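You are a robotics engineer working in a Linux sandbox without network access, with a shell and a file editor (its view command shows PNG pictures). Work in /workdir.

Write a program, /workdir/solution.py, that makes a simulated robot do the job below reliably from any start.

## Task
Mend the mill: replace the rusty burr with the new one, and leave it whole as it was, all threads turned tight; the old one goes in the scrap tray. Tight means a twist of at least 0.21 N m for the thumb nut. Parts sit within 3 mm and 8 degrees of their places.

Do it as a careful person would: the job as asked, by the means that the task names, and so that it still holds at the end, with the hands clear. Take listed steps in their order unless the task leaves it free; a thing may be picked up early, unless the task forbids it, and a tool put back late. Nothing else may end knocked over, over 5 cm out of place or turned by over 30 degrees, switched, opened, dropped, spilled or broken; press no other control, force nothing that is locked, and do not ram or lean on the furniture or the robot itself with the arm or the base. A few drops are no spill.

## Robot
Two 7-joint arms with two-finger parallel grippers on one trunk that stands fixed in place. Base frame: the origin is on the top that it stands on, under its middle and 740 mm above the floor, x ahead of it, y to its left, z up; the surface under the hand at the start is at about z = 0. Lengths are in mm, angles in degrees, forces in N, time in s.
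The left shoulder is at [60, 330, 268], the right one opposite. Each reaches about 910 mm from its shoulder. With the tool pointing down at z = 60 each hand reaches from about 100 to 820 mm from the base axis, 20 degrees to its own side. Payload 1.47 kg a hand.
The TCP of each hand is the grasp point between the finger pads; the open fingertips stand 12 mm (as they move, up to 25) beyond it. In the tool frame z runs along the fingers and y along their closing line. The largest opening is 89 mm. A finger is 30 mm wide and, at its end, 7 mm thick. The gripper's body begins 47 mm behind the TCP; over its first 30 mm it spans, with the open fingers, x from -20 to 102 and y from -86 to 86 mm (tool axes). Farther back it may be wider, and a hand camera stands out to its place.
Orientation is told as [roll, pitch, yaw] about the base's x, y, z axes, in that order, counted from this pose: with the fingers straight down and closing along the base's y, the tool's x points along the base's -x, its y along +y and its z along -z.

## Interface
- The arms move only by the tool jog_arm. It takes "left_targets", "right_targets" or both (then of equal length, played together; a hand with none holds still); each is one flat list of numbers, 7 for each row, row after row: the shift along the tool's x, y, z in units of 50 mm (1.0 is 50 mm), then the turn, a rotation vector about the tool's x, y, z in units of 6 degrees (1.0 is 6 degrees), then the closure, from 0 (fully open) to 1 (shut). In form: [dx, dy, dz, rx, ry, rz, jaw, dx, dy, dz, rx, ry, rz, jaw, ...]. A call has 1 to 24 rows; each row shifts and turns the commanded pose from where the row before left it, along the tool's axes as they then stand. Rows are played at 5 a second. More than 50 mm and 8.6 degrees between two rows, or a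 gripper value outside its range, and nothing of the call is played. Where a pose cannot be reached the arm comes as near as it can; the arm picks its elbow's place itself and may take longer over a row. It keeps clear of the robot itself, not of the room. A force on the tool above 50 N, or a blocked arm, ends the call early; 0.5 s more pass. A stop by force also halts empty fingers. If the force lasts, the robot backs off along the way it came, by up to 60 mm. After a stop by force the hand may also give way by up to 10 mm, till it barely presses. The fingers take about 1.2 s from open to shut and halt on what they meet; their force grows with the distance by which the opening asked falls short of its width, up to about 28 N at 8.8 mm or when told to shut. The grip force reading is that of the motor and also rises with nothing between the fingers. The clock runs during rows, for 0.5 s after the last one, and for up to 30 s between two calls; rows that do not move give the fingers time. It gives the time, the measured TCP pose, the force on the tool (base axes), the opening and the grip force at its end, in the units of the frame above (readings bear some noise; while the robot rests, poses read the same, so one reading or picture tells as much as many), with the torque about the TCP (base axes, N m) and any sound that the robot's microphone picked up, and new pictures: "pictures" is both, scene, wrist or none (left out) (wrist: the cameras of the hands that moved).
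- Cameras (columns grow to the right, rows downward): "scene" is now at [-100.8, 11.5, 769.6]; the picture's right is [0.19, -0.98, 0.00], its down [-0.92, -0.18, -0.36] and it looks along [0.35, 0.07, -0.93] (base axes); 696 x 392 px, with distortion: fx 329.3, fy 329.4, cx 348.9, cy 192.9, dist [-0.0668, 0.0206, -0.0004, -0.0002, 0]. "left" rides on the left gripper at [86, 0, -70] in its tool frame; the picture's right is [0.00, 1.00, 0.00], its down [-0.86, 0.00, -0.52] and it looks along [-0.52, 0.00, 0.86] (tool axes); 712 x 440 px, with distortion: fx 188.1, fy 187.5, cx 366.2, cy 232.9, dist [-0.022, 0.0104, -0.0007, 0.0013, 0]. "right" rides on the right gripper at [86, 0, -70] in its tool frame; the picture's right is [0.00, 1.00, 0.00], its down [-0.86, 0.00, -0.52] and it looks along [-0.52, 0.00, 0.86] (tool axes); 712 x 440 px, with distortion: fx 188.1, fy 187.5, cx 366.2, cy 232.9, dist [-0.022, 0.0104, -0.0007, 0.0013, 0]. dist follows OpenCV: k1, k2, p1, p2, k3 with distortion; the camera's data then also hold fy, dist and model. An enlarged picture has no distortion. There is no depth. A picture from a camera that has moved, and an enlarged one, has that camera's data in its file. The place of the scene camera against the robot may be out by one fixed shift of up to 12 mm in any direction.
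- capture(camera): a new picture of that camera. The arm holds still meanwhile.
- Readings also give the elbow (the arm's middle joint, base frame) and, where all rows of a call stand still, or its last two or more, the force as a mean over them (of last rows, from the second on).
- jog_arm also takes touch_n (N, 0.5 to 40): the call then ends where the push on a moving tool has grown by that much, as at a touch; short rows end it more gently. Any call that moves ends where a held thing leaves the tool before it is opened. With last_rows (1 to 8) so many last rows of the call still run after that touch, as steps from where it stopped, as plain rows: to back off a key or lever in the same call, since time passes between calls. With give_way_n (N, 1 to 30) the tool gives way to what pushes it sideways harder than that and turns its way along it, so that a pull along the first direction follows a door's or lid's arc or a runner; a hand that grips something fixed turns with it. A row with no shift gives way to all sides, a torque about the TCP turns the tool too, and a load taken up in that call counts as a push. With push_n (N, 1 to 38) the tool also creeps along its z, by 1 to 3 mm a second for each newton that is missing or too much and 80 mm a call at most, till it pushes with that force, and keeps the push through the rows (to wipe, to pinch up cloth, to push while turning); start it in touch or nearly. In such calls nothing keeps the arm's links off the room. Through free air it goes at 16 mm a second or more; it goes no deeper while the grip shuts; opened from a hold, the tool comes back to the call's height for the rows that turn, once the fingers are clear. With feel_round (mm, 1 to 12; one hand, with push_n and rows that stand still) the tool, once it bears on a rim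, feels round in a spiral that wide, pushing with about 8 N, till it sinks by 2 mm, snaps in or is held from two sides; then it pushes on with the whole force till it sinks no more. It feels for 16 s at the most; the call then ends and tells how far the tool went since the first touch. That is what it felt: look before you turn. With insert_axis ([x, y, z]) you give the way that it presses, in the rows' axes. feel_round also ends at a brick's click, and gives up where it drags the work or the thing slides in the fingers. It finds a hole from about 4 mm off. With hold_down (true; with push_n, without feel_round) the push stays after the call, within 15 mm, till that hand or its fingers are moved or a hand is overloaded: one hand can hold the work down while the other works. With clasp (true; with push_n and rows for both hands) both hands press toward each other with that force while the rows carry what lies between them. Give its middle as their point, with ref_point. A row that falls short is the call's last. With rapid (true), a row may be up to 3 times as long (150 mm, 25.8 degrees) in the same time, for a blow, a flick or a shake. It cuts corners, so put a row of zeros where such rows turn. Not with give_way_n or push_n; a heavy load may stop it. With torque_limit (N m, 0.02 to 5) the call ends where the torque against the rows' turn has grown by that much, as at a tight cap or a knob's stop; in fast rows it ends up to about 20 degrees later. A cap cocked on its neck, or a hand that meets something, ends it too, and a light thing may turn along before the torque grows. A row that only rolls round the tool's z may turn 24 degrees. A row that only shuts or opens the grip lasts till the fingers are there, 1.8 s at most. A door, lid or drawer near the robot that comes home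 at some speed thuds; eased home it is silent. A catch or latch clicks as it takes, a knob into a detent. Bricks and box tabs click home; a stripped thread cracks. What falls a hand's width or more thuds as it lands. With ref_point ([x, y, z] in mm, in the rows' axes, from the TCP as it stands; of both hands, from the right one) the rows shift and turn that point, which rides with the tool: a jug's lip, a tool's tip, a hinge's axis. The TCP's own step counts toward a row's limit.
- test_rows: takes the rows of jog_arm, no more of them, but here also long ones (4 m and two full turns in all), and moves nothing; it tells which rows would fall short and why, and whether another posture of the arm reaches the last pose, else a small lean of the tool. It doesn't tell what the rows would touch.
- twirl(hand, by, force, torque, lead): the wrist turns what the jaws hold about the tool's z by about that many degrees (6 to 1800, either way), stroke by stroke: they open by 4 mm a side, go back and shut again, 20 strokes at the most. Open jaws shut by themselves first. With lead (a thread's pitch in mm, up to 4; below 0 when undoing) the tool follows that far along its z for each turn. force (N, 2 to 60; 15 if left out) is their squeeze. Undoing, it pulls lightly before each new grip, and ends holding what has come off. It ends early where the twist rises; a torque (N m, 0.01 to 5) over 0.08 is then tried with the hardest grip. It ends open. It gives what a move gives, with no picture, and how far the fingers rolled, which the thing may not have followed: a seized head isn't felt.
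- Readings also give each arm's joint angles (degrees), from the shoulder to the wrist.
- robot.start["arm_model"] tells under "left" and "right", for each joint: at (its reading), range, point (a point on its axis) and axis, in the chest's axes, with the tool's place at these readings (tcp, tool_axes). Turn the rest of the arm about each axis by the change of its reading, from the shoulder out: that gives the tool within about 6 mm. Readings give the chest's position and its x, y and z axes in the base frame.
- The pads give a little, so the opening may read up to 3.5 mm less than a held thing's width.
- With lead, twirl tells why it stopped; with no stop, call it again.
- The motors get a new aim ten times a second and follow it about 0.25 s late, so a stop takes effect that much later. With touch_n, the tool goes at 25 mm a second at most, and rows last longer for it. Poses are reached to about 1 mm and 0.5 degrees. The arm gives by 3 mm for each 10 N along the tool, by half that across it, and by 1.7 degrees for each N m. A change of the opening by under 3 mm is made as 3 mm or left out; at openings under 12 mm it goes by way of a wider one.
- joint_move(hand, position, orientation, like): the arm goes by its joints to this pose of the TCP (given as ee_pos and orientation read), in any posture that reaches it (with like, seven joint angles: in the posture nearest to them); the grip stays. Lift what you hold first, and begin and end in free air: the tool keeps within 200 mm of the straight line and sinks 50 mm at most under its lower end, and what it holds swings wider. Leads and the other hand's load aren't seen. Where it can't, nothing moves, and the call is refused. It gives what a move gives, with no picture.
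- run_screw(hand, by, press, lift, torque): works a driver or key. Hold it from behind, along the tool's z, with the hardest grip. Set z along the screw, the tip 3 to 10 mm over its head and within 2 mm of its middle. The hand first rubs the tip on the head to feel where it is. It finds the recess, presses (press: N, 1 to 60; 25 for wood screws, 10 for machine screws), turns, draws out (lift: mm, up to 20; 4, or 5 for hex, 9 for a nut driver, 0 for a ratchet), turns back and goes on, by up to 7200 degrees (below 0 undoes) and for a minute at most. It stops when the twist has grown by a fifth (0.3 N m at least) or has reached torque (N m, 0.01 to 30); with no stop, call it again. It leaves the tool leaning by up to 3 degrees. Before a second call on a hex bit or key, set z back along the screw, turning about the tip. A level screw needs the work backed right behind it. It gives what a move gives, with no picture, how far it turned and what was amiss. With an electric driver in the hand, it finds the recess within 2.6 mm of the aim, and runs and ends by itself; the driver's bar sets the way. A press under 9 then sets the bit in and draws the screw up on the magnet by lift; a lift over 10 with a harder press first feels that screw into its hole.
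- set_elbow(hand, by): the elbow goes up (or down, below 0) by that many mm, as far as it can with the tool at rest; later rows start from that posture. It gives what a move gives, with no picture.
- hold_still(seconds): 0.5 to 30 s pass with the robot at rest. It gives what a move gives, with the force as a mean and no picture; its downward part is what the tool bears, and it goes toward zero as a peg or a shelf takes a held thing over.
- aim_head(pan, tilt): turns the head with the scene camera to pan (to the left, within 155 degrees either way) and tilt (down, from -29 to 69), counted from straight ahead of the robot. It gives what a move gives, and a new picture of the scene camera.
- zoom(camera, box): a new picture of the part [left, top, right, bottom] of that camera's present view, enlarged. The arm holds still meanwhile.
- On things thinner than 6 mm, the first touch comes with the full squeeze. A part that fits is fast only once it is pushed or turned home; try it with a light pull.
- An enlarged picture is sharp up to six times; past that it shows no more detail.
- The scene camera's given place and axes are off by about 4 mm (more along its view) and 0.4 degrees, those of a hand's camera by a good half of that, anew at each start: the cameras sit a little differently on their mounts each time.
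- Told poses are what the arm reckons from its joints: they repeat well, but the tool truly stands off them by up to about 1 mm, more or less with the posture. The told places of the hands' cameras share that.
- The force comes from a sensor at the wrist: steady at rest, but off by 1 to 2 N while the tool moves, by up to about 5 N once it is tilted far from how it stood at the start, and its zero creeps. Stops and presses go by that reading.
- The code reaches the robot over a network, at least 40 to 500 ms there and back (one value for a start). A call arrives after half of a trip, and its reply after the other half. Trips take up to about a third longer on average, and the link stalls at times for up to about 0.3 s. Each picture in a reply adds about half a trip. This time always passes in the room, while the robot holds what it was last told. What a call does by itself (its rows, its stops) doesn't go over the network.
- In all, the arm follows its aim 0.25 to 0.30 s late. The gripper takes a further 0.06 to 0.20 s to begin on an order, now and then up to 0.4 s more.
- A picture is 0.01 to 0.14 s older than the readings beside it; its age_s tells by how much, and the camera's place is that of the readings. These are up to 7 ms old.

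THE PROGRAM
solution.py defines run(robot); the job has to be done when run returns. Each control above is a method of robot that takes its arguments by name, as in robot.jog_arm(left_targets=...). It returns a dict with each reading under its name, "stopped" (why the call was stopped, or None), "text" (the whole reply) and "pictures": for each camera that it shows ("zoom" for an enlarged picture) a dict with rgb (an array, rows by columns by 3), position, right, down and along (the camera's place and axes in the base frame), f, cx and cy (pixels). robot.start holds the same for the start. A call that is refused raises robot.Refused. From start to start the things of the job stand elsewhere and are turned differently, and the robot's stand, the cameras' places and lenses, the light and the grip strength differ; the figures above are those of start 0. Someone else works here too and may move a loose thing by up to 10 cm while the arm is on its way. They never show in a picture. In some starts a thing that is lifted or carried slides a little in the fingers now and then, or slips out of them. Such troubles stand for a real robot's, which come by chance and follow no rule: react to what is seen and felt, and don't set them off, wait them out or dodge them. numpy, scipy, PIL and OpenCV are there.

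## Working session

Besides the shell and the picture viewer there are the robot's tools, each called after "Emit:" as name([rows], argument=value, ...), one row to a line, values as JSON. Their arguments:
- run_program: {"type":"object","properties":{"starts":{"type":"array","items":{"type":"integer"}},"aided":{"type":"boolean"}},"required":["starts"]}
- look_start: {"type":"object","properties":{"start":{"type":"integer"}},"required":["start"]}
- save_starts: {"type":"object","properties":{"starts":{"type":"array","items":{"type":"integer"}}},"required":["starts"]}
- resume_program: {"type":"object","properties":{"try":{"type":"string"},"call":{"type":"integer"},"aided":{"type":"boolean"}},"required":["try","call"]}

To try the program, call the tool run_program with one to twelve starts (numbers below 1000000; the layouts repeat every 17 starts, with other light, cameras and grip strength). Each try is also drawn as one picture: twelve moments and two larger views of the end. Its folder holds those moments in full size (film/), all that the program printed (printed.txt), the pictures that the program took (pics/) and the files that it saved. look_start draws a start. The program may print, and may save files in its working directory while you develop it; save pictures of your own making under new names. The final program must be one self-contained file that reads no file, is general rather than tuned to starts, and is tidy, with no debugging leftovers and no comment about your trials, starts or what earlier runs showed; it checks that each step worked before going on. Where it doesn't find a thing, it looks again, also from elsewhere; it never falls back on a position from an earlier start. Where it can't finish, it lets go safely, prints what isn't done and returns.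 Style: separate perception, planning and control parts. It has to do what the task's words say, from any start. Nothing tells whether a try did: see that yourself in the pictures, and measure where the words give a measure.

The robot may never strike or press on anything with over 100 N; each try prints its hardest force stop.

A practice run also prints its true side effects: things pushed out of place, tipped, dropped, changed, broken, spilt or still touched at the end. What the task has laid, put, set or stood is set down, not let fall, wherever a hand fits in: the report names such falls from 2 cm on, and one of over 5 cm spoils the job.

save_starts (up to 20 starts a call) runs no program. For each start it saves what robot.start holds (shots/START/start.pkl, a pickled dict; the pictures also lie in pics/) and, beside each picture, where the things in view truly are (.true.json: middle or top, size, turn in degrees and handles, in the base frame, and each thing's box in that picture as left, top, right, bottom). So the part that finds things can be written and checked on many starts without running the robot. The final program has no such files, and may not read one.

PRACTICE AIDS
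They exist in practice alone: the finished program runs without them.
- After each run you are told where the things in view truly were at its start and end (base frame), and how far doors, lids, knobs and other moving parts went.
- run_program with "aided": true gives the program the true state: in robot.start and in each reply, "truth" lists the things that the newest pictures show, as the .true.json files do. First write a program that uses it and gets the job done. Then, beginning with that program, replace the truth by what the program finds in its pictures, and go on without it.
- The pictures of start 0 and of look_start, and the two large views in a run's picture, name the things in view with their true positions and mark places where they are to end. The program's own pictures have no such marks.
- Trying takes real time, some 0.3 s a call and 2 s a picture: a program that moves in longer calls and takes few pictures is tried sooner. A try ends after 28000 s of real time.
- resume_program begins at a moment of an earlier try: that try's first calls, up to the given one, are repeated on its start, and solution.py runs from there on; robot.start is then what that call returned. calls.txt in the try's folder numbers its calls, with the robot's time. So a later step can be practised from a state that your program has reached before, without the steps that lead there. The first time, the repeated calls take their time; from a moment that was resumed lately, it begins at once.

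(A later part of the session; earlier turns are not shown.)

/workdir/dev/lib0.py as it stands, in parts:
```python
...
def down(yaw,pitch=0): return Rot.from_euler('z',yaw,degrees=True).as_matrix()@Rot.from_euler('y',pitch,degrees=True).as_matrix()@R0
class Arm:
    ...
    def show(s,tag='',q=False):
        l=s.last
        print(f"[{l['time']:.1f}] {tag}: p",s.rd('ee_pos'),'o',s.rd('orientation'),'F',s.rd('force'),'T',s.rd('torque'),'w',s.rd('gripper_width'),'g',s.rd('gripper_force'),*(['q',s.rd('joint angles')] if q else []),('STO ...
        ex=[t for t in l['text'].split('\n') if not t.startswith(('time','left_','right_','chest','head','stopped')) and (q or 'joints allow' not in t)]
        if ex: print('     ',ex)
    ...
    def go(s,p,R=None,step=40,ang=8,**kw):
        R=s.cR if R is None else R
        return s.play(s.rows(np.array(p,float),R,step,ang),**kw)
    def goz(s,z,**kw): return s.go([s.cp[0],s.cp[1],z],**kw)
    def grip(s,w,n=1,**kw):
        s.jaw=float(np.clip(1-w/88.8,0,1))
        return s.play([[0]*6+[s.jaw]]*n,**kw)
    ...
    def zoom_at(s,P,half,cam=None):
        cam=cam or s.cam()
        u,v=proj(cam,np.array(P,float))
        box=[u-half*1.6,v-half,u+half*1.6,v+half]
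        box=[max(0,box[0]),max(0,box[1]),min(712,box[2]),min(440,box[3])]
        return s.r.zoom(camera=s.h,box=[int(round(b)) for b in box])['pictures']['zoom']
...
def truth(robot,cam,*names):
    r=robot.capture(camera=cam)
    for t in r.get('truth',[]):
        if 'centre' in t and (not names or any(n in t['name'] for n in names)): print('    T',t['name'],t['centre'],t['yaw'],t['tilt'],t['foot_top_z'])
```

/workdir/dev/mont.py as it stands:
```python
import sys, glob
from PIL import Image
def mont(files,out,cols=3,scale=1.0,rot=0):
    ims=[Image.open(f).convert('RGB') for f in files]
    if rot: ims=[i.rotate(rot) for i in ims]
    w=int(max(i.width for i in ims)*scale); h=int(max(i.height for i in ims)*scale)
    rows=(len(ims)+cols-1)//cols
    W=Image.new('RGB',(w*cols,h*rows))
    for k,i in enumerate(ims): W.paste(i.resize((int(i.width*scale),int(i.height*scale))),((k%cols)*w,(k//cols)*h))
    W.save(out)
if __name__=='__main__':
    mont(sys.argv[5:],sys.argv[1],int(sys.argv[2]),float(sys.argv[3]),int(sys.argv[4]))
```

Emit:
run_program(starts=[0], aided=true)

```text
start 0: the program ran to its end; ended at 248 s after 20 calls; force stops 0; side effects: none; picture: runs/006_start0/film.png
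truly, at the start (base frame, mm): new burr middle [105.0, -14.0, 20.0], turned -28.0 degrees; brass hopper middle [212.0, -100.0, 68.0], turned -90.0 degrees; notched collar middle [212.0, -100.0, 96.0], turned -90.0 degrees; mill crank middle [212.0, -145.0, 121.0], turned -90.0 degrees; thumb nut middle [212.0, -100.0, 118.0], turned -90.0 degrees; rusty burr middle [212.0, -100.0, 46.0], turned -90.0 degrees; scrap tray top [247.0, 167.0, 4.0], turned 88.0 degrees; leaflet middle [512.0, -68.0, 133.0], turned -92.0 degrees; scrap tray middle [247.0, 167.0, 13.0], turned 88.0 degrees
truly, at the end (base frame, mm): new burr middle [105.0, -14.0, 20.0], turned -28.0 degrees; brass bush middle [212.0, -100.0, 74.0], turned -90.0 degrees; brass hopper middle [212.0, -100.0, 68.0], turned -90.0 degrees; notched collar middle [212.0, -100.0, 97.0], turned -89.0 degrees; mill crank middle [212.0, -146.0, 119.0], turned -90.0 degrees; thumb nut middle [212.0, -100.0, 124.0], turned 177.0 degrees; rusty burr middle [212.0, -100.0, 46.0], turned -90.0 degrees; scrap tray top [247.0, 167.0, 4.0], turned 88.0 degrees; leaflet middle [512.0, -68.0, 133.0], turned -92.0 degrees; scrap tray middle [247.0, 167.0, 13.0], turned 88.0 degrees
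[5.9] a: p [211.4, -99.6, 200.1] o [0.1, 0.0, -0.1] F [0.2, 0.0, 0.0] T [0.0, 0.03, 0.0] w 45.2 g 0.1 q [48.0, -1.0, 22.5, 122.8, 0.4, 58.2, -109.8] 
      ["left joints allow a turn about the tool's z of: [60.0, -280.0]"]
[8.0] b: p [211.3, -99.4, 136.7] o [0.1, 0.0, 0.0] F [0.1, 0.2, -0.1] T [-0.02, 0.01, 0.0] w 45.2 g 0.2 
[10.3] grip: p [211.3, -99.9, 136.6] o [-0.1, 0.0, -0.1] F [0.7, -3.9, 0.1] T [0.04, 0.0, -0.04] w 28.8 g 27.2 
[11.6] open: p [211.2, -99.4, 137.0] o [0.0, 0.0, 0.0] F [0.0, 0.0, -0.2] T [0.0, 0.01, 0.0] w 36.8 g 0.0 
[37.0] twirl: p [212.3, -99.9, 137.8] o [-0.3, 0.0, -180.0] F [-0.1, 0.1, -0.1] T [-0.02, -0.01, 0.0] w 44.0 g 0.2 q [49.8, 4.7, 20.9, 127.5, -2.4, 48.4, 72.3] 
      ['fingers rolled: -360.0', 'strokes: 3']
dict_keys(['stopped', 'text', 'time', 'left_ee_pos', 'left_orientation', 'left_force', 'left_mean force', 'left_torque', 'left_gripper_width', 'left_gripper_force', 'left_joint angles', 'left_elbow', 'right_ee_pos', 'right_orientation', 'right_force', 'right_mean force', 'right_torque', 'right_gripper_width', 'right_gripper_force', 'right_joint angles', 'right_elbow', 'chest position', 'chest axes', 'head pan, tilt', 'fingers rolled', 'strokes', 'truth', 'pictures'])
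    T mill crank [212.0, -146.0, 120.0] -90.0 3 [96.0, 143.0]
    T thumb nut [212.0, -100.0, 119.0] -90.0 0 [111.0, 127.0]
[99.6] twirl: p [212.2, -100.1, 139.8] o [-0.6, -0.3, -180.0] F [-0.2, 0.1, -0.2] T [-0.01, -0.04, 0.0] w 44.0 g 0.1 q [42.9, 5.0, 27.9, 127.0, -3.0, 49.3, 72.7] 
      ['fingers rolled: -720.0', 'strokes: 5']
    T mill crank [212.0, -146.0, 119.0] -90.0 4 [95.0, 144.0]
    T thumb nut [212.0, -100.0, 121.0] -90.0 0 [113.0, 129.0]
[162.4] twirl: p [212.2, -100.0, 141.5] o [-0.3, -0.7, 179.9] F [-0.1, -0.1, -0.1] T [0.01, -0.02, 0.01] w 43.5 g 0.0 q [40.3, 4.9, 30.4, 127.0, -2.5, 49.4, 72.1] 
      ['fingers rolled: -720.0', 'strokes: 5']
    T mill crank [212.0, -146.0, 119.0] -90.0 4 [95.0, 144.0]
    T thumb nut [212.0, -100.0, 123.0] -90.0 0 [115.0, 131.0]
[247.7] twirl: p [212.1, -100.0, 143.9] o [-0.2, -1.1, 158.7] F [-0.5, 0.0, 0.2] T [-0.01, -0.07, 0.02] w 43.5 g 0.2 q [38.6, 4.9, 32.1, 126.5, -2.6, 50.2, 51.0] 
      ['fingers rolled: -701.0', 'strokes: 8']
    T mill crank [212.0, -146.0, 119.0] -90.0 4 [95.0, 144.0]
    T thumb nut [212.0, -100.0, 124.0] 177.0 0 [116.0, 132.0]
```

```bash
cd /workdir; d=$(ls -d runs/* | tail -1); cat $d/printed.txt; cat $d/calls.txt | tr '\n' ';'; python3 dev/mont.py /tmp/m.png 2 0.8 0 $d/pics/*zoom.png
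```

```text
[5.9] a: p [211.4, -99.6, 200.1] o [0.1, 0.0, -0.1] F [0.2, 0.0, 0.0] T [0.0, 0.03, 0.0] w 45.2 g 0.1 q [48.0, -1.0, 22.5, 122.8, 0.4, 58.2, -109.8] 
      ["left joints allow a turn about the tool's z of: [60.0, -280.0]"]
[8.0] b: p [211.3, -99.4, 136.7] o [0.1, 0.0, 0.0] F [0.1, 0.2, -0.1] T [-0.02, 0.01, 0.0] w 45.2 g 0.2 
[10.3] grip: p [211.3, -99.9, 136.6] o [-0.1, 0.0, -0.1] F [0.7, -3.9, 0.1] T [0.04, 0.0, -0.04] w 28.8 g 27.2 
[11.6] open: p [211.2, -99.4, 137.0] o [0.0, 0.0, 0.0] F [0.0, 0.0, -0.2] T [0.0, 0.01, 0.0] w 36.8 g 0.0 
[37.0] twirl: p [212.3, -99.9, 137.8] o [-0.3, 0.0, -180.0] F [-0.1, 0.1, -0.1] T [-0.02, -0.01, 0.0] w 44.0 g 0.2 q [49.8, 4.7, 20.9, 127.5, -2.4, 48.4, 72.3] 
      ['fingers rolled: -360.0', 'strokes: 3']
dict_keys(['stopped', 'text', 'time', 'left_ee_pos', 'left_orientation', 'left_force', 'left_mean force', 'left_torque', 'left_gripper_width', 'left_gripper_force', 'left_joint angles', 'left_elbow', 'right_ee_pos', 'right_orientation', 'right_force', 'right_mean force', 'right_torque', 'right_gripper_width', 'right_gripper_force', 'right_joint angles', 'right_elbow', 'chest position', 'chest axes', 'head pan, tilt', 'fingers rolled', 'strokes', 'truth', 'pictures'])
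    T mill crank [212.0, -146.0, 120.0] -90.0 3 [96.0, 143.0]
    T thumb nut [212.0, -100.0, 119.0] -90.0 0 [111.0, 127.0]
[99.6] twirl: p [212.2, -100.1, 139.8] o [-0.6, -0.3, -180.0] F [-0.2, 0.1, -0.2] T [-0.01, -0.04, 0.0] w 44.0 g 0.1 q [42.9, 5.0, 27.9, 127.0, -3.0, 49.3, 72.7] 
      ['fingers rolled: -720.0', 'strokes: 5']
    T mill crank [212.0, -146.0, 119.0] -90.0 4 [95.0, 144.0]
    T thumb nut [212.0, -100.0, 121.0] -90.0 0 [113.0, 129.0]
[162.4] twirl: p [212.2, -100.0, 141.5] o [-0.3, -0.7, 179.9] F [-0.1, -0.1, -0.1] T [0.01, -0.02, 0.01] w 43.5 g 0.0 q [40.3, 4.9, 30.4, 127.0, -2.5, 49.4, 72.1] 
      ['fingers rolled: -720.0', 'strokes: 5']
    T mill crank [212.0, -146.0, 119.0] -90.0 4 [95.0, 144.0]
    T thumb nut [212.0, -100.0, 123.0] -90.0 0 [115.0, 131.0]
[247.7] twirl: p [212.1, -100.0, 143.9] o [-0.2, -1.1, 158.7] F [-0.5, 0.0, 0.2] T [-0.01, -0.07, 0.02] w 43.5 g 0.2 q [38.6, 4.9, 32.1, 126.5, -2.6, 50.2, 51.0] 
      ['fingers rolled: -701.0', 'strokes: 8']
    T mill crank [212.0, -146.0, 119.0] -90.0 4 [95.0, 144.0]
    T thumb nut [212.0, -100.0, 124.0] 177.0 0 [116.0, 132.0]
1 2.4 s jog_arm;2 4.5 s jog_arm;3 5.9 s jog_arm;4 8.0 s jog_arm;5 8.0 s zoom;6 10.3 s jog_arm;7 10.3 s zoom;8 11.6 s jog_arm;9 37.0 s twirl;10 37.1 s capture;11 37.2 s zoom;12 99.6 s twirl;13 99.7 s capture;14 99.8 s zoom;15 162.4 s twirl;16 162.5 s capture;17 162.7 s zoom;18 247.7 s twirl;19 247.8 s capture;20 247.9 s zoom;
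```

View /tmp/m.png

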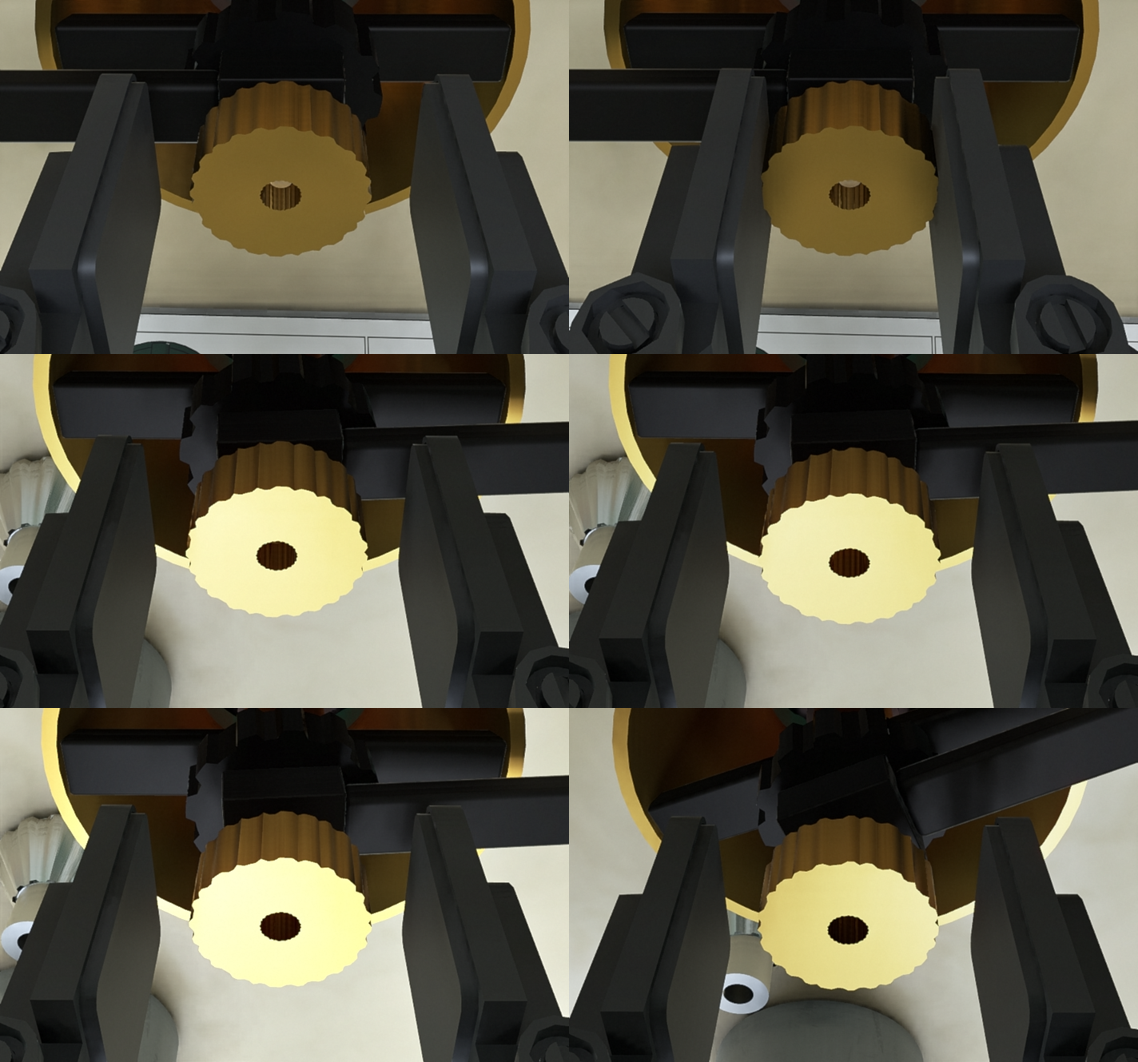

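```bash
cd /workdir; cat > dev/e4.py <<'EOF'
def run(robot):
    L=Arm(robot,'left')
    M=[212,-100]
    L.show('s',1)
    L.go(M+[143],down(90),ang=8); L.go(M+[143],down(0),ang=8); L.show('back',1)
    L.zoom_at(M+[120],45)
    L.grip(20,2); L.show('grip')
    for dz in (1,2,3,5,10,25):
        L.goz(143+dz,step=2); L.show('up')
    truth(robot,'left','nut','crank')
    L.zoom_at(M+[125],60)
    L.goz(200)
    L.go([330,0,200]); L.goz(40); L.goz(15,step=2,touch_n=3); L.show('set')
    L.grip(45,2); L.goz(200)
    truth(robot,'left','nut','crank')
    L.go(M+[150]); L.zoom_at(M+[110],40)
    L.go([260,-100,140]); L.zoom_at(M+[110],40)
    L.go([170,-100,150]); L.zoom_at(M+[110],40)
EOF
cat dev/lib0.py dev/e4.py > solution.py
```

```text
(no output)
```

Emit:
resume_program(try="006_start0", call=20, aided=true)

```text
start 0: the program ran to its end; ended at 277 s after 25 calls; force stops 0; side effects: none; picture: runs/007_start0/film.png
truly, at the start (base frame, mm): new burr middle [105.0, -14.0, 20.0], turned -28.0 degrees; brass hopper middle [212.0, -100.0, 68.0], turned -90.0 degrees; notched collar middle [212.0, -100.0, 96.0], turned -90.0 degrees; mill crank middle [212.0, -145.0, 121.0], turned -90.0 degrees; thumb nut middle [212.0, -100.0, 118.0], turned -90.0 degrees; rusty burr middle [212.0, -100.0, 46.0], turned -90.0 degrees; scrap tray top [247.0, 167.0, 4.0], turned 88.0 degrees; leaflet middle [512.0, -68.0, 133.0], turned -92.0 degrees; scrap tray middle [247.0, 167.0, 13.0], turned 88.0 degrees
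truly, at the end (base frame, mm): new burr middle [105.0, -14.0, 20.0], turned -28.0 degrees; brass bush middle [212.0, -100.0, 74.0], turned -90.0 degrees; brass hopper middle [212.0, -100.0, 68.0], turned -90.0 degrees; notched collar middle [212.0, -100.0, 96.0], turned -90.0 degrees; mill crank middle [212.0, -148.0, 116.0], turned -90.0 degrees; thumb nut middle [330.0, 0.0, 8.0], turned 177.0 degrees; rusty burr middle [212.0, -100.0, 46.0], turned -90.0 degrees; scrap tray top [247.0, 167.0, 4.0], turned 88.0 degrees; scrap tray middle [247.0, 167.0, 13.0], turned 88.0 degrees; leaflet middle [512.0, -68.0, 133.0], turned -92.0 degrees
[247.9] s: p [212.0, -100.1, 143.8] o [-0.2, -1.1, 158.7] F [-0.4, 0.1, 0.3] T [-0.01, -0.06, 0.02] w 43.5 g 0.1 q [38.6, 4.9, 32.1, 126.5, -2.6, 50.2, 51.0] 
      ['4.86 times; it has an f, cx and cy of its own']
[253.5] back: p [212.8, -99.6, 143.0] o [0.0, 0.0, -0.2] F [-0.3, 0.0, 0.3] T [-0.02, -0.04, 0.02] w 43.5 g 0.0 q [30.8, 4.8, 40.2, 127.4, -4.1, 49.0, -106.6] 
      ["left joints allow a turn about the tool's z of: [70.0, -280.0]"]
[255.4] grip: p [212.8, -99.6, 143.0] o [0.0, 0.0, -0.1] F [-0.4, 0.0, 0.5] T [-0.02, -0.04, 0.02] w 28.8 g 23.9 
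[256.2] up: p [212.7, -99.6, 143.8] o [0.1, 0.0, -0.1] F [-0.4, -0.3, 0.2] T [-0.02, -0.04, 0.02] w 28.8 g 23.1 
[257.1] up: p [212.8, -99.6, 144.8] o [0.1, 0.0, -0.1] F [-0.4, -0.2, 0.2] T [-0.01, -0.05, 0.01] w 28.8 g 23.7 
[257.9] up: p [212.7, -99.6, 145.4] o [0.1, 0.0, -0.1] F [-0.5, 0.0, -0.4] T [0.0, -0.07, 0.01] w 28.8 g 23.2 
[258.8] up: p [213.0, -100.6, 148.7] o [0.0, 0.0, -0.1] F [-1.1, 0.0, -0.6] T [-0.01, -0.16, 0.02] w 28.8 g 23.3 
[260.0] up: p [212.6, -100.2, 153.8] o [0.0, 0.0, -0.1] F [-0.4, -0.2, -0.5] T [0.02, -0.05, 0.02] w 28.8 g 23.2 
[262.2] up: p [212.6, -100.3, 168.7] o [0.1, 0.0, -0.1] F [-0.4, 0.0, -0.5] T [-0.01, -0.06, 0.01] w 28.8 g 23.4 
    T mill crank [212.0, -148.0, 116.0] -90.0 11 [85.0, 147.0]
    T thumb nut [212.0, -101.0, 150.0] 177.0 0 [142.0, 158.0]
[268.9] set: p [330.2, -0.3, 26.9] o [0.0, 0.0, -0.1] F [-0.5, 0.1, 0.2] T [0.0, -0.08, 0.01] w 28.8 g 23.1 STOP stopped in row 10 (left hand): the force on the tool changed by as much as was asked; the 
    T mill crank [212.0, -148.0, 116.0] -90.0 11 [85.0, 147.0]
    T thumb nut [330.0, 0.0, 8.0] 177.0 0 [0.0, 16.0]
```

```bash
cd /workdir; d=$(ls -d runs/* | tail -1); echo $d; cat $d/calls.txt | tail -3| tr '\n' ';'; python3 dev/mont.py /tmp/m.png 2 1 0 $(ls $d/pics/*zoom.png | tail -5)
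```

```text
runs/007_start0
43 275.2 s zoom;44 276.5 s jog_arm;45 276.5 s zoom;
```

View /tmp/m.png

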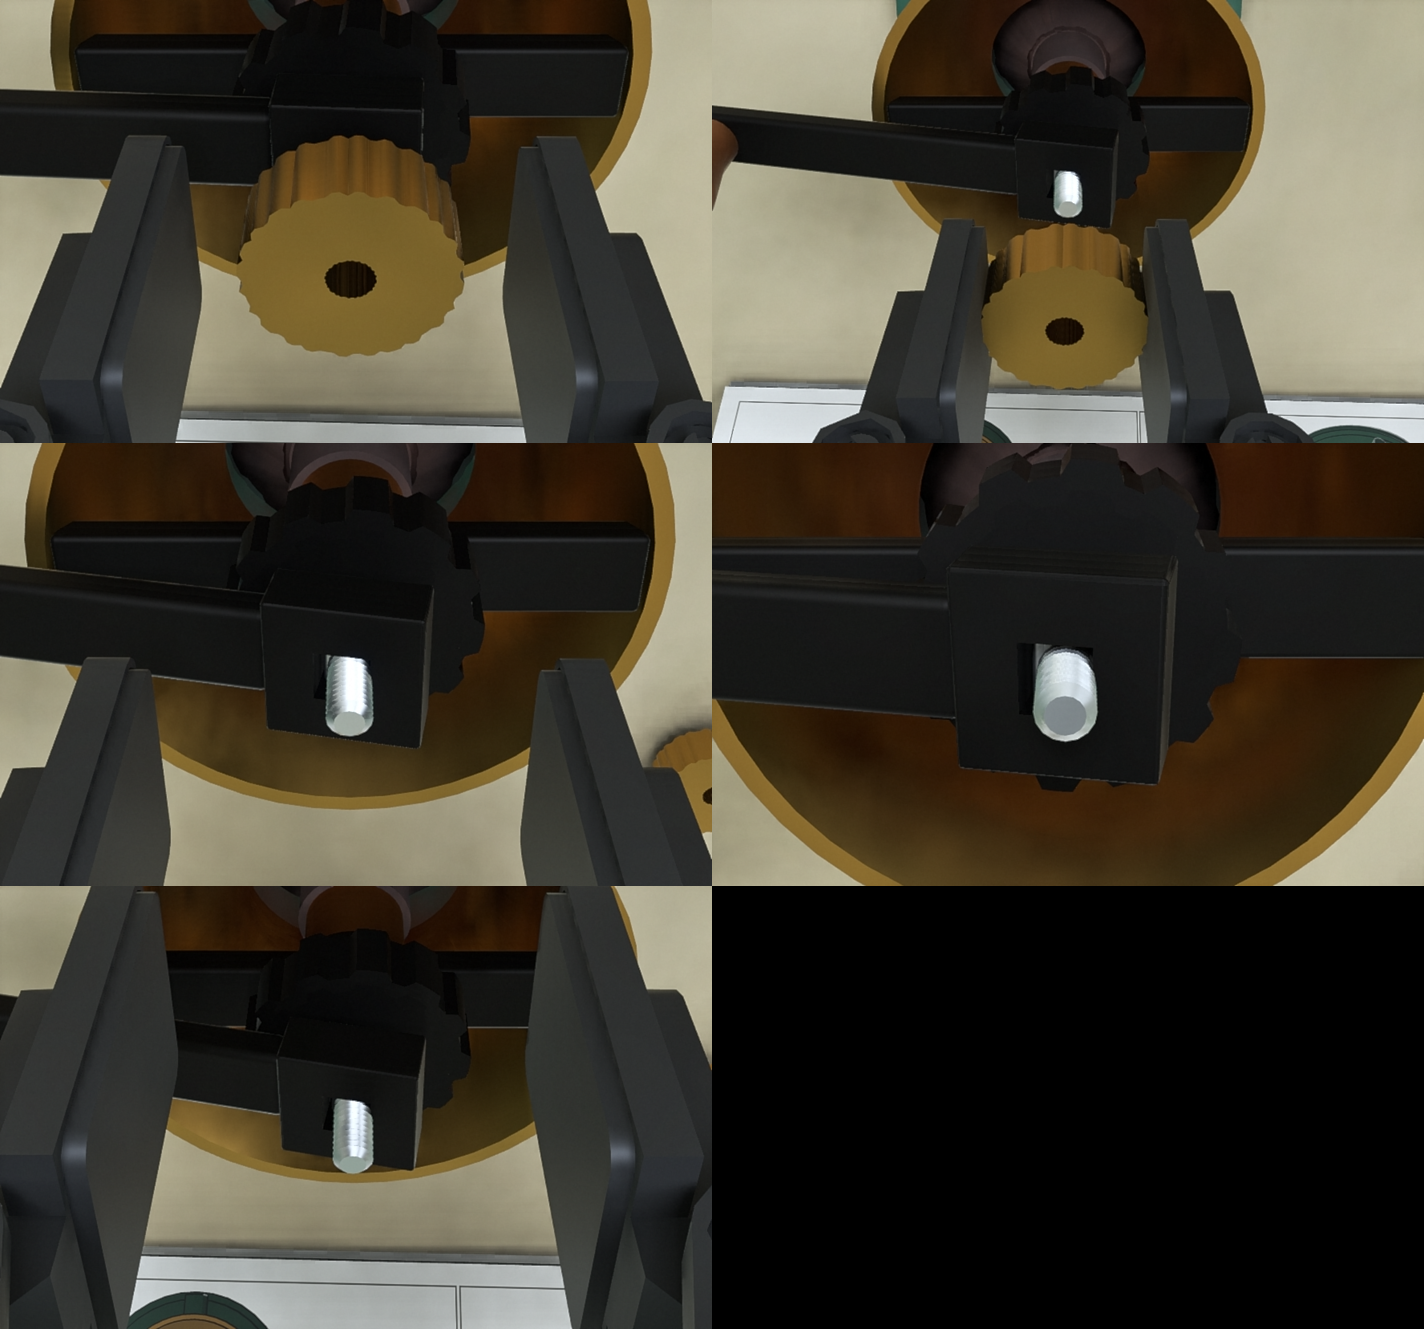

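```bash
cd /workdir; cat > dev/e5.py <<'EOF'
def run(robot):
    L=Arm(robot,'left')
    M=[212,-100]
    def views(z,half=40):
        L.go(M+[170],down(-90)); L.zoom_at(M+[z],half)
        L.go([212,-40,150]); L.zoom_at(M+[z],half)
        L.go([212,-160,170]); L.zoom_at(M+[z],half)
        L.go(M+[170])
    def take(name,tip,w,spot,h):
        L.grip(w+14); L.go(M+[170],down(-90))
        L.goz(tip+25,step=8,touch_n=4); L.show('at '+name)
        L.grip(0,2); L.show('grip')
        z=L.cp[2]
        L.zoom_at(M+[tip+8],50)
        for dz in (3,8,20):
            L.goz(z+dz,step=3,touch_n=8); L.show('up')
        L.goz(z+h,step=8,touch_n=8); L.show('up')
        L.zoom_at(M+[tip+8+h],60)
        truth(robot,'left',name)
        L.go(list(spot)+[L.cp[2]]); L.goz(z-(122-h)+25); L.goz(15,step=2,touch_n=3); L.show('set')
        L.grip(w+14,2); truth(robot,'left',name); L.zoom_at(list(spot)+[10],70); L.goz(200)
    L.goz(170); L.go(M+[170],down(-90))
    take('crank',103,22,[330,-100],35)
    views(110)
    take('collar',93,38,[260,40],45)
    views(105)
    take('hopper',82,20,[150,-220],90)
    views(95,50)
    take('bush',68,19,[200,40],70)
    views(85,60)
    take('rusty',56,20,[247,167],110)
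    views(70,70)
EOF
cat dev/lib0.py dev/e5.py > solution.py
```

```text
(no output)
```

Emit:
resume_program(try="007_start0", call=45, aided=true)

```text
start 0: the program ran to its end; ended at 429 s after 127 calls; force stops 0; side effects: none; picture: runs/008_start0/film.png
truly, at the start (base frame, mm): new burr middle [105.0, -14.0, 20.0], turned -28.0 degrees; brass hopper middle [212.0, -100.0, 68.0], turned -90.0 degrees; notched collar middle [212.0, -100.0, 96.0], turned -90.0 degrees; mill crank middle [212.0, -145.0, 121.0], turned -90.0 degrees; thumb nut middle [212.0, -100.0, 118.0], turned -90.0 degrees; rusty burr middle [212.0, -100.0, 46.0], turned -90.0 degrees; scrap tray top [247.0, 167.0, 4.0], turned 88.0 degrees; leaflet middle [512.0, -68.0, 133.0], turned -92.0 degrees; scrap tray middle [247.0, 167.0, 13.0], turned 88.0 degrees
truly, at the end (base frame, mm): new burr middle [105.0, -14.0, 20.0], turned -28.0 degrees; brass bush middle [200.0, 40.0, 8.0], turned -90.0 degrees; brass hopper middle [151.0, -221.0, 24.0], turned -90.0 degrees; notched collar middle [259.0, 40.0, 5.0], turned -89.0 degrees; mill crank middle [330.0, -143.0, 21.0], turned -90.0 degrees; thumb nut middle [330.0, 0.0, 8.0], turned 177.0 degrees; rusty burr middle [246.0, 167.0, 24.0], turned -90.0 degrees; scrap tray top [247.0, 167.0, 4.0], turned 88.0 degrees; leaflet middle [512.0, -68.0, 133.0], turned -92.0 degrees; scrap tray middle [247.0, 167.0, 13.0], turned 88.0 degrees
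08, 0.02] w 22.0 g 27.6 
[350.1] up: p [212.2, -99.3, 197.9] o [0.0, -0.1, -89.9] F [-0.4, -0.1, -1.7] T [0.01, -0.05, 0.01] w 22.0 g 28.3 
    T brass hopper [212.0, -100.0, 158.0] -90.0 0 [135.0, 182.0]
[357.9] set: p [150.8, -219.9, 62.9] o [0.1, -0.2, -90.0] F [-1.1, -0.8, 0.1] T [0.03, -0.11, 0.0] w 22.0 g 27.8 STOP stopped in row 21 (left hand): the force on the tool changed by as much as was asked; the 
    T brass hopper [151.0, -221.0, 24.0] -90.0 0 [0.0, 47.0]
[371.9] at bush: p [211.8, -99.5, 93.1] o [0.1, 0.0, -90.0] F [-0.5, -0.4, 0.5] T [0.05, -0.07, 0.02] w 34.5 g 0.1 
[373.5] grip: p [211.8, -99.5, 93.1] o [0.1, 0.0, -90.0] F [-0.5, -0.4, 0.5] T [0.06, -0.06, 0.02] w 18.8 g 28.2 
[374.5] up: p [211.8, -99.2, 96.4] o [0.1, 0.0, -90.0] F [-0.6, -0.3, 0.1] T [0.04, -0.09, 0.02] w 18.8 g 28.7 
[375.5] up: p [211.5, -99.5, 101.4] o [0.1, 0.0, -90.0] F [-0.2, -0.4, 0.0] T [0.06, -0.04, 0.01] w 18.8 g 27.9 
[377.0] up: p [211.8, -99.9, 113.6] o [0.1, 0.0, -90.0] F [-0.2, 0.1, 0.1] T [0.03, -0.07, 0.01] w 18.8 g 27.9 
[379.6] up: p [211.7, -99.9, 163.2] o [0.1, 0.0, -90.0] F [-0.5, -0.4, 0.1] T [0.06, -0.08, 0.01] w 18.8 g 28.1 
    T brass bush [212.0, -101.0, 143.0] -90.0 0 [136.0, 151.0]
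[387.4] set: p [200.0, 40.4, 27.2] o [0.1, 0.0, -90.0] F [-0.3, -0.3, 0.6] T [0.05, -0.07, 0.02] w 18.8 g 27.7 STOP stopped in row 22 (left hand): the force on the tool changed by as much as was asked; the 
    T brass bush [200.0, 40.0, 8.0] -90.0 0 [0.0, 15.0]
[402.0] at rusty: p [211.7, -100.2, 81.4] o [0.1, 0.1, -90.0] F [-0.3, -0.4, 0.5] T [0.05, -0.06, 0.01] w 32.8 g 0.1 
[403.6] grip: p [211.8, -100.2, 81.4] o [0.1, 0.1, -90.0] F [-0.2, -0.2, 0.4] T [0.06, -0.04, 0.02] w 22.0 g 27.8 
[404.6] up: p [211.7, -100.1, 83.8] o [0.1, 0.1, -90.0] F [-0.4, -0.2, -1.3] T [0.02, -0.07, 0.01] w 22.0 g 28.0 
[405.6] up: p [211.8, -100.3, 89.1] o [0.1, 0.1, -90.0] F [-0.6, -0.2, -1.7] T [0.03, -0.09, 0.01] w 22.0 g 27.5 
[407.1] up: p [212.2, -99.6, 101.5] o [0.1, 0.0, -90.0] F [-0.5, -0.3, -1.5] T [0.03, -0.06, 0.01] w 22.0 g 28.2 
[411.3] up: p [212.4, -100.2, 191.2] o [0.1, 0.0, -90.0] F [-0.4, -0.1, -1.4] T [0.01, -0.07, 0.01] w 22.0 g 27.4 
    T rusty burr [212.0, -100.0, 156.0] -90.0 0 [136.0, 176.0]
[419.6] set: p [246.2, 166.9, 59.2] o [0.1, 0.1, -90.0] F [-0.8, -0.2, 0.8] T [0.04, -0.1, -0.01] w 22.0 g 27.5 STOP stopped in row 20 (left hand): the force on the tool changed by as much as was asked; the 
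    T rusty burr [246.0, 167.0, 24.0] -90.0 0 [4.0, 44.0]
```

```bash
cd /workdir; d=$(ls -d runs/* | tail -1); echo $d; cat $d/printed.txt | cut -c1-175; ls $d/pics/*zoom.png | wc -l
```

```text
runs/008_start0
[285.6] at crank: p [212.0, -100.4, 127.4] o [-0.3, 0.0, -90.0] F [-0.4, 0.1, 0.1] T [-0.02, -0.06, 0.01] w 36.0 g 0.1 
[287.2] grip: p [212.0, -100.3, 127.4] o [-0.3, 0.0, -90.0] F [-0.4, 0.3, 0.1] T [-0.02, -0.06, 0.01] w 22.0 g 27.9 
[288.2] up: p [212.0, -100.1, 129.5] o [-0.3, 0.0, -90.0] F [-0.5, -1.7, -3.7] T [0.0, -0.05, 0.01] w 22.0 g 27.8 
[289.2] up: p [212.9, -100.3, 136.4] o [-0.3, 0.1, -90.0] F [-0.5, 0.0, -1.0] T [0.04, -0.07, 0.01] w 22.0 g 27.7 
[290.6] up: p [212.3, -99.6, 148.2] o [-0.3, 0.1, -90.0] F [-0.5, -0.1, -0.8] T [0.06, -0.06, 0.01] w 22.0 g 27.6 
[291.9] up: p [212.2, -99.7, 162.5] o [-0.3, 0.1, -90.0] F [-0.6, -0.1, -1.0] T [0.06, -0.08, 0.02] w 22.0 g 28.0 
    T mill crank [212.0, -147.0, 151.0] -90.0 11 [120.0, 182.0]
[298.2] set: p [330.3, -99.1, 40.4] o [-0.3, 0.2, -90.0] F [-0.8, -0.1, -1.0] T [0.06, -0.12, 0.02] w 22.0 g 27.9 STOP stopped in row 15 (left hand): the force on the tool cha
    T mill crank [330.0, -143.0, 21.0] -90.0 0 [0.0, 41.0]
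[313.1] at collar: p [211.3, -100.7, 118.5] o [0.1, -0.4, -89.9] F [-0.5, -0.2, -0.2] T [0.02, -0.08, 0.02] w 51.5 g 0.0 
[314.7] grip: p [211.4, -100.6, 118.6] o [0.1, -0.4, -89.9] F [-0.6, -0.3, 0.2] T [0.05, -0.07, 0.02] w 38.0 g 27.6 
[315.7] up: p [211.1, -100.5, 121.0] o [0.1, -0.4, -89.9] F [-0.6, -0.5, -0.6] T [0.05, -0.12, 0.02] w 38.0 g 27.3 
[316.7] up: p [211.4, -100.4, 125.8] o [0.1, -0.4, -89.9] F [-0.4, -0.2, -0.6] T [0.01, -0.08, 0.02] w 38.0 g 27.2 
[318.3] up: p [211.1, -100.5, 138.5] o [0.1, -0.4, -89.9] F [-0.6, -0.3, -0.7] T [0.04, -0.08, 0.02] w 38.0 g 27.2 
[320.0] up: p [211.7, -100.9, 163.3] o [0.1, 0.0, -89.9] F [-0.5, -0.4, -0.8] T [0.05, -0.07, 0.02] w 38.0 g 27.5 
    T notched collar [212.0, -100.0, 141.0] -89.0 0 [136.0, 146.0]
[327.9] set: p [259.0, 38.6, 27.5] o [0.0, -0.1, -89.9] F [-0.7, -0.3, 0.2] T [-0.02, -0.1, 0.02] w 38.0 g 27.3 STOP stopped in row 21 (left hand): the force on the tool chang
    T notched collar [259.0, 40.0, 5.0] -89.0 0 [0.0, 10.0]
[341.8] at hopper: p [212.3, -99.3, 107.1] o [0.0, -0.1, -89.9] F [-0.5, -0.1, -0.1] T [0.0, -0.06, 0.02] w 34.0 g 0.1 
[343.3] grip: p [212.3, -99.3, 107.0] o [0.0, -0.1, -90.0] F [-0.7, 0.1, 0.3] T [-0.02, -0.08, 0.01] w 22.0 g 27.7 
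[344.2] up: p [212.5, -99.0, 109.6] o [0.0, -0.1, -89.9] F [-0.5, -0.2, -1.5] T [0.02, -0.07, 0.02] w 22.0 g 27.7 
[345.3] up: p [212.3, -99.3, 115.3] o [0.1, -0.2, -89.9] F [-0.6, -0.3, -1.5] T [0.04, -0.08, 0.02] w 22.0 g 28.5 
[346.7] up: p [212.3, -99.5, 127.3] o [0.0, -0.2, -89.9] F [-0.5, -0.1, -1.4] T [0.0, -0.08, 0.02] w 22.0 g 27.6 
[350.1] up: p [212.2, -99.3, 197.9] o [0.0, -0.1, -89.9] F [-0.4, -0.1, -1.7] T [0.01, -0.05, 0.01] w 22.0 g 28.3 
    T brass hopper [212.0, -100.0, 158.0] -90.0 0 [135.0, 182.0]
[357.9] set: p [150.8, -219.9, 62.9] o [0.1, -0.2, -90.0] F [-1.1, -0.8, 0.1] T [0.03, -0.11, 0.0] w 22.0 g 27.8 STOP stopped in row 21 (left hand): the force on the tool chan
    T brass hopper [151.0, -221.0, 24.0] -90.0 0 [0.0, 47.0]
[371.9] at bush: p [211.8, -99.5, 93.1] o [0.1, 0.0, -90.0] F [-0.5, -0.4, 0.5] T [0.05, -0.07, 0.02] w 34.5 g 0.1 
[373.5] grip: p [211.8, -99.5, 93.1] o [0.1, 0.0, -90.0] F [-0.5, -0.4, 0.5] T [0.06, -0.06, 0.02] w 18.8 g 28.2 
[374.5] up: p [211.8, -99.2, 96.4] o [0.1, 0.0, -90.0] F [-0.6, -0.3, 0.1] T [0.04, -0.09, 0.02] w 18.8 g 28.7 
[375.5] up: p [211.5, -99.5, 101.4] o [0.1, 0.0, -90.0] F [-0.2, -0.4, 0.0] T [0.06, -0.04, 0.01] w 18.8 g 27.9 
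[377.0] up: p [211.8, -99.9, 113.6] o [0.1, 0.0, -90.0] F [-0.2, 0.1, 0.1] T [0.03, -0.07, 0.01] w 18.8 g 27.9 
[379.6] up: p [211.7, -99.9, 163.2] o [0.1, 0.0, -90.0] F [-0.5, -0.4, 0.1] T [0.06, -0.08, 0.01] w 18.8 g 28.1 
    T brass bush [212.0, -101.0, 143.0] -90.0 0 [136.0, 151.0]
[387.4] set: p [200.0, 40.4, 27.2] o [0.1, 0.0, -90.0] F [-0.3, -0.3, 0.6] T [0.05, -0.07, 0.02] w 18.8 g 27.7 STOP stopped in row 22 (left hand): the force on the tool change
    T brass bush [200.0, 40.0, 8.0] -90.0 0 [0.0, 15.0]
[402.0] at rusty: p [211.7, -100.2, 81.4] o [0.1, 0.1, -90.0] F [-0.3, -0.4, 0.5] T [0.05, -0.06, 0.01] w 32.8 g 0.1 
[403.6] grip: p [211.8, -100.2, 81.4] o [0.1, 0.1, -90.0] F [-0.2, -0.2, 0.4] T [0.06, -0.04, 0.02] w 22.0 g 27.8 
[404.6] up: p [211.7, -100.1, 83.8] o [0.1, 0.1, -90.0] F [-0.4, -0.2, -1.3] T [0.02, -0.07, 0.01] w 22.0 g 28.0 
[405.6] up: p [211.8, -100.3, 89.1] o [0.1, 0.1, -90.0] F [-0.6, -0.2, -1.7] T [0.03, -0.09, 0.01] w 22.0 g 27.5 
[407.1] up: p [212.2, -99.6, 101.5] o [0.1, 0.0, -90.0] F [-0.5, -0.3, -1.5] T [0.03, -0.06, 0.01] w 22.0 g 28.2 
[411.3] up: p [212.4, -100.2, 191.2] o [0.1, 0.0, -90.0] F [-0.4, -0.1, -1.4] T [0.01, -0.07, 0.01] w 22.0 g 27.4 
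    T rusty burr [212.0, -100.0, 156.0] -90.0 0 [136.0, 176.0]
[419.6] set: p [246.2, 166.9, 59.2] o [0.1, 0.1, -90.0] F [-0.8, -0.2, 0.8] T [0.04, -0.1, -0.01] w 22.0 g 27.5 STOP stopped in row 20 (left hand): the force on the tool chang
    T rusty burr [246.0, 167.0, 24.0] -90.0 0 [4.0, 44.0]
31
```

```bash
cd /workdir; d=runs/008_start0; ls $d/pics/*zoom.png | xargs -n1 basename | tr '\n' ' '; f=($(ls $d/pics/*zoom.png | tail -30)); python3 dev/mont.py /tmp/m.png 3 0.9 0 ${f[@]:0:12};  python3 dev/mont.py /tmp/m2.png 3 0.8 0 ${f[@]:12:18}
```

```text
056_zoom.png 063_zoom.png 069_zoom.png 076_zoom.png 079_zoom.png 081_zoom.png 083_zoom.png 090_zoom.png 095_zoom.png 103_zoom.png 106_zoom.png 108_zoom.png 110_zoom.png 116_zoom.png 122_zoom.png 129_zoom.png 132_zoom.png 135_zoom.png 137_zoom.png 143_zoom.png 148_zoom.png 156_zoom.png 159_zoom.png 161_zoom.png 163_zoom.png 169_zoom.png 175_zoom.png 182_zoom.png 185_zoom.png 187_zoom.png 189_zoom.png 
```

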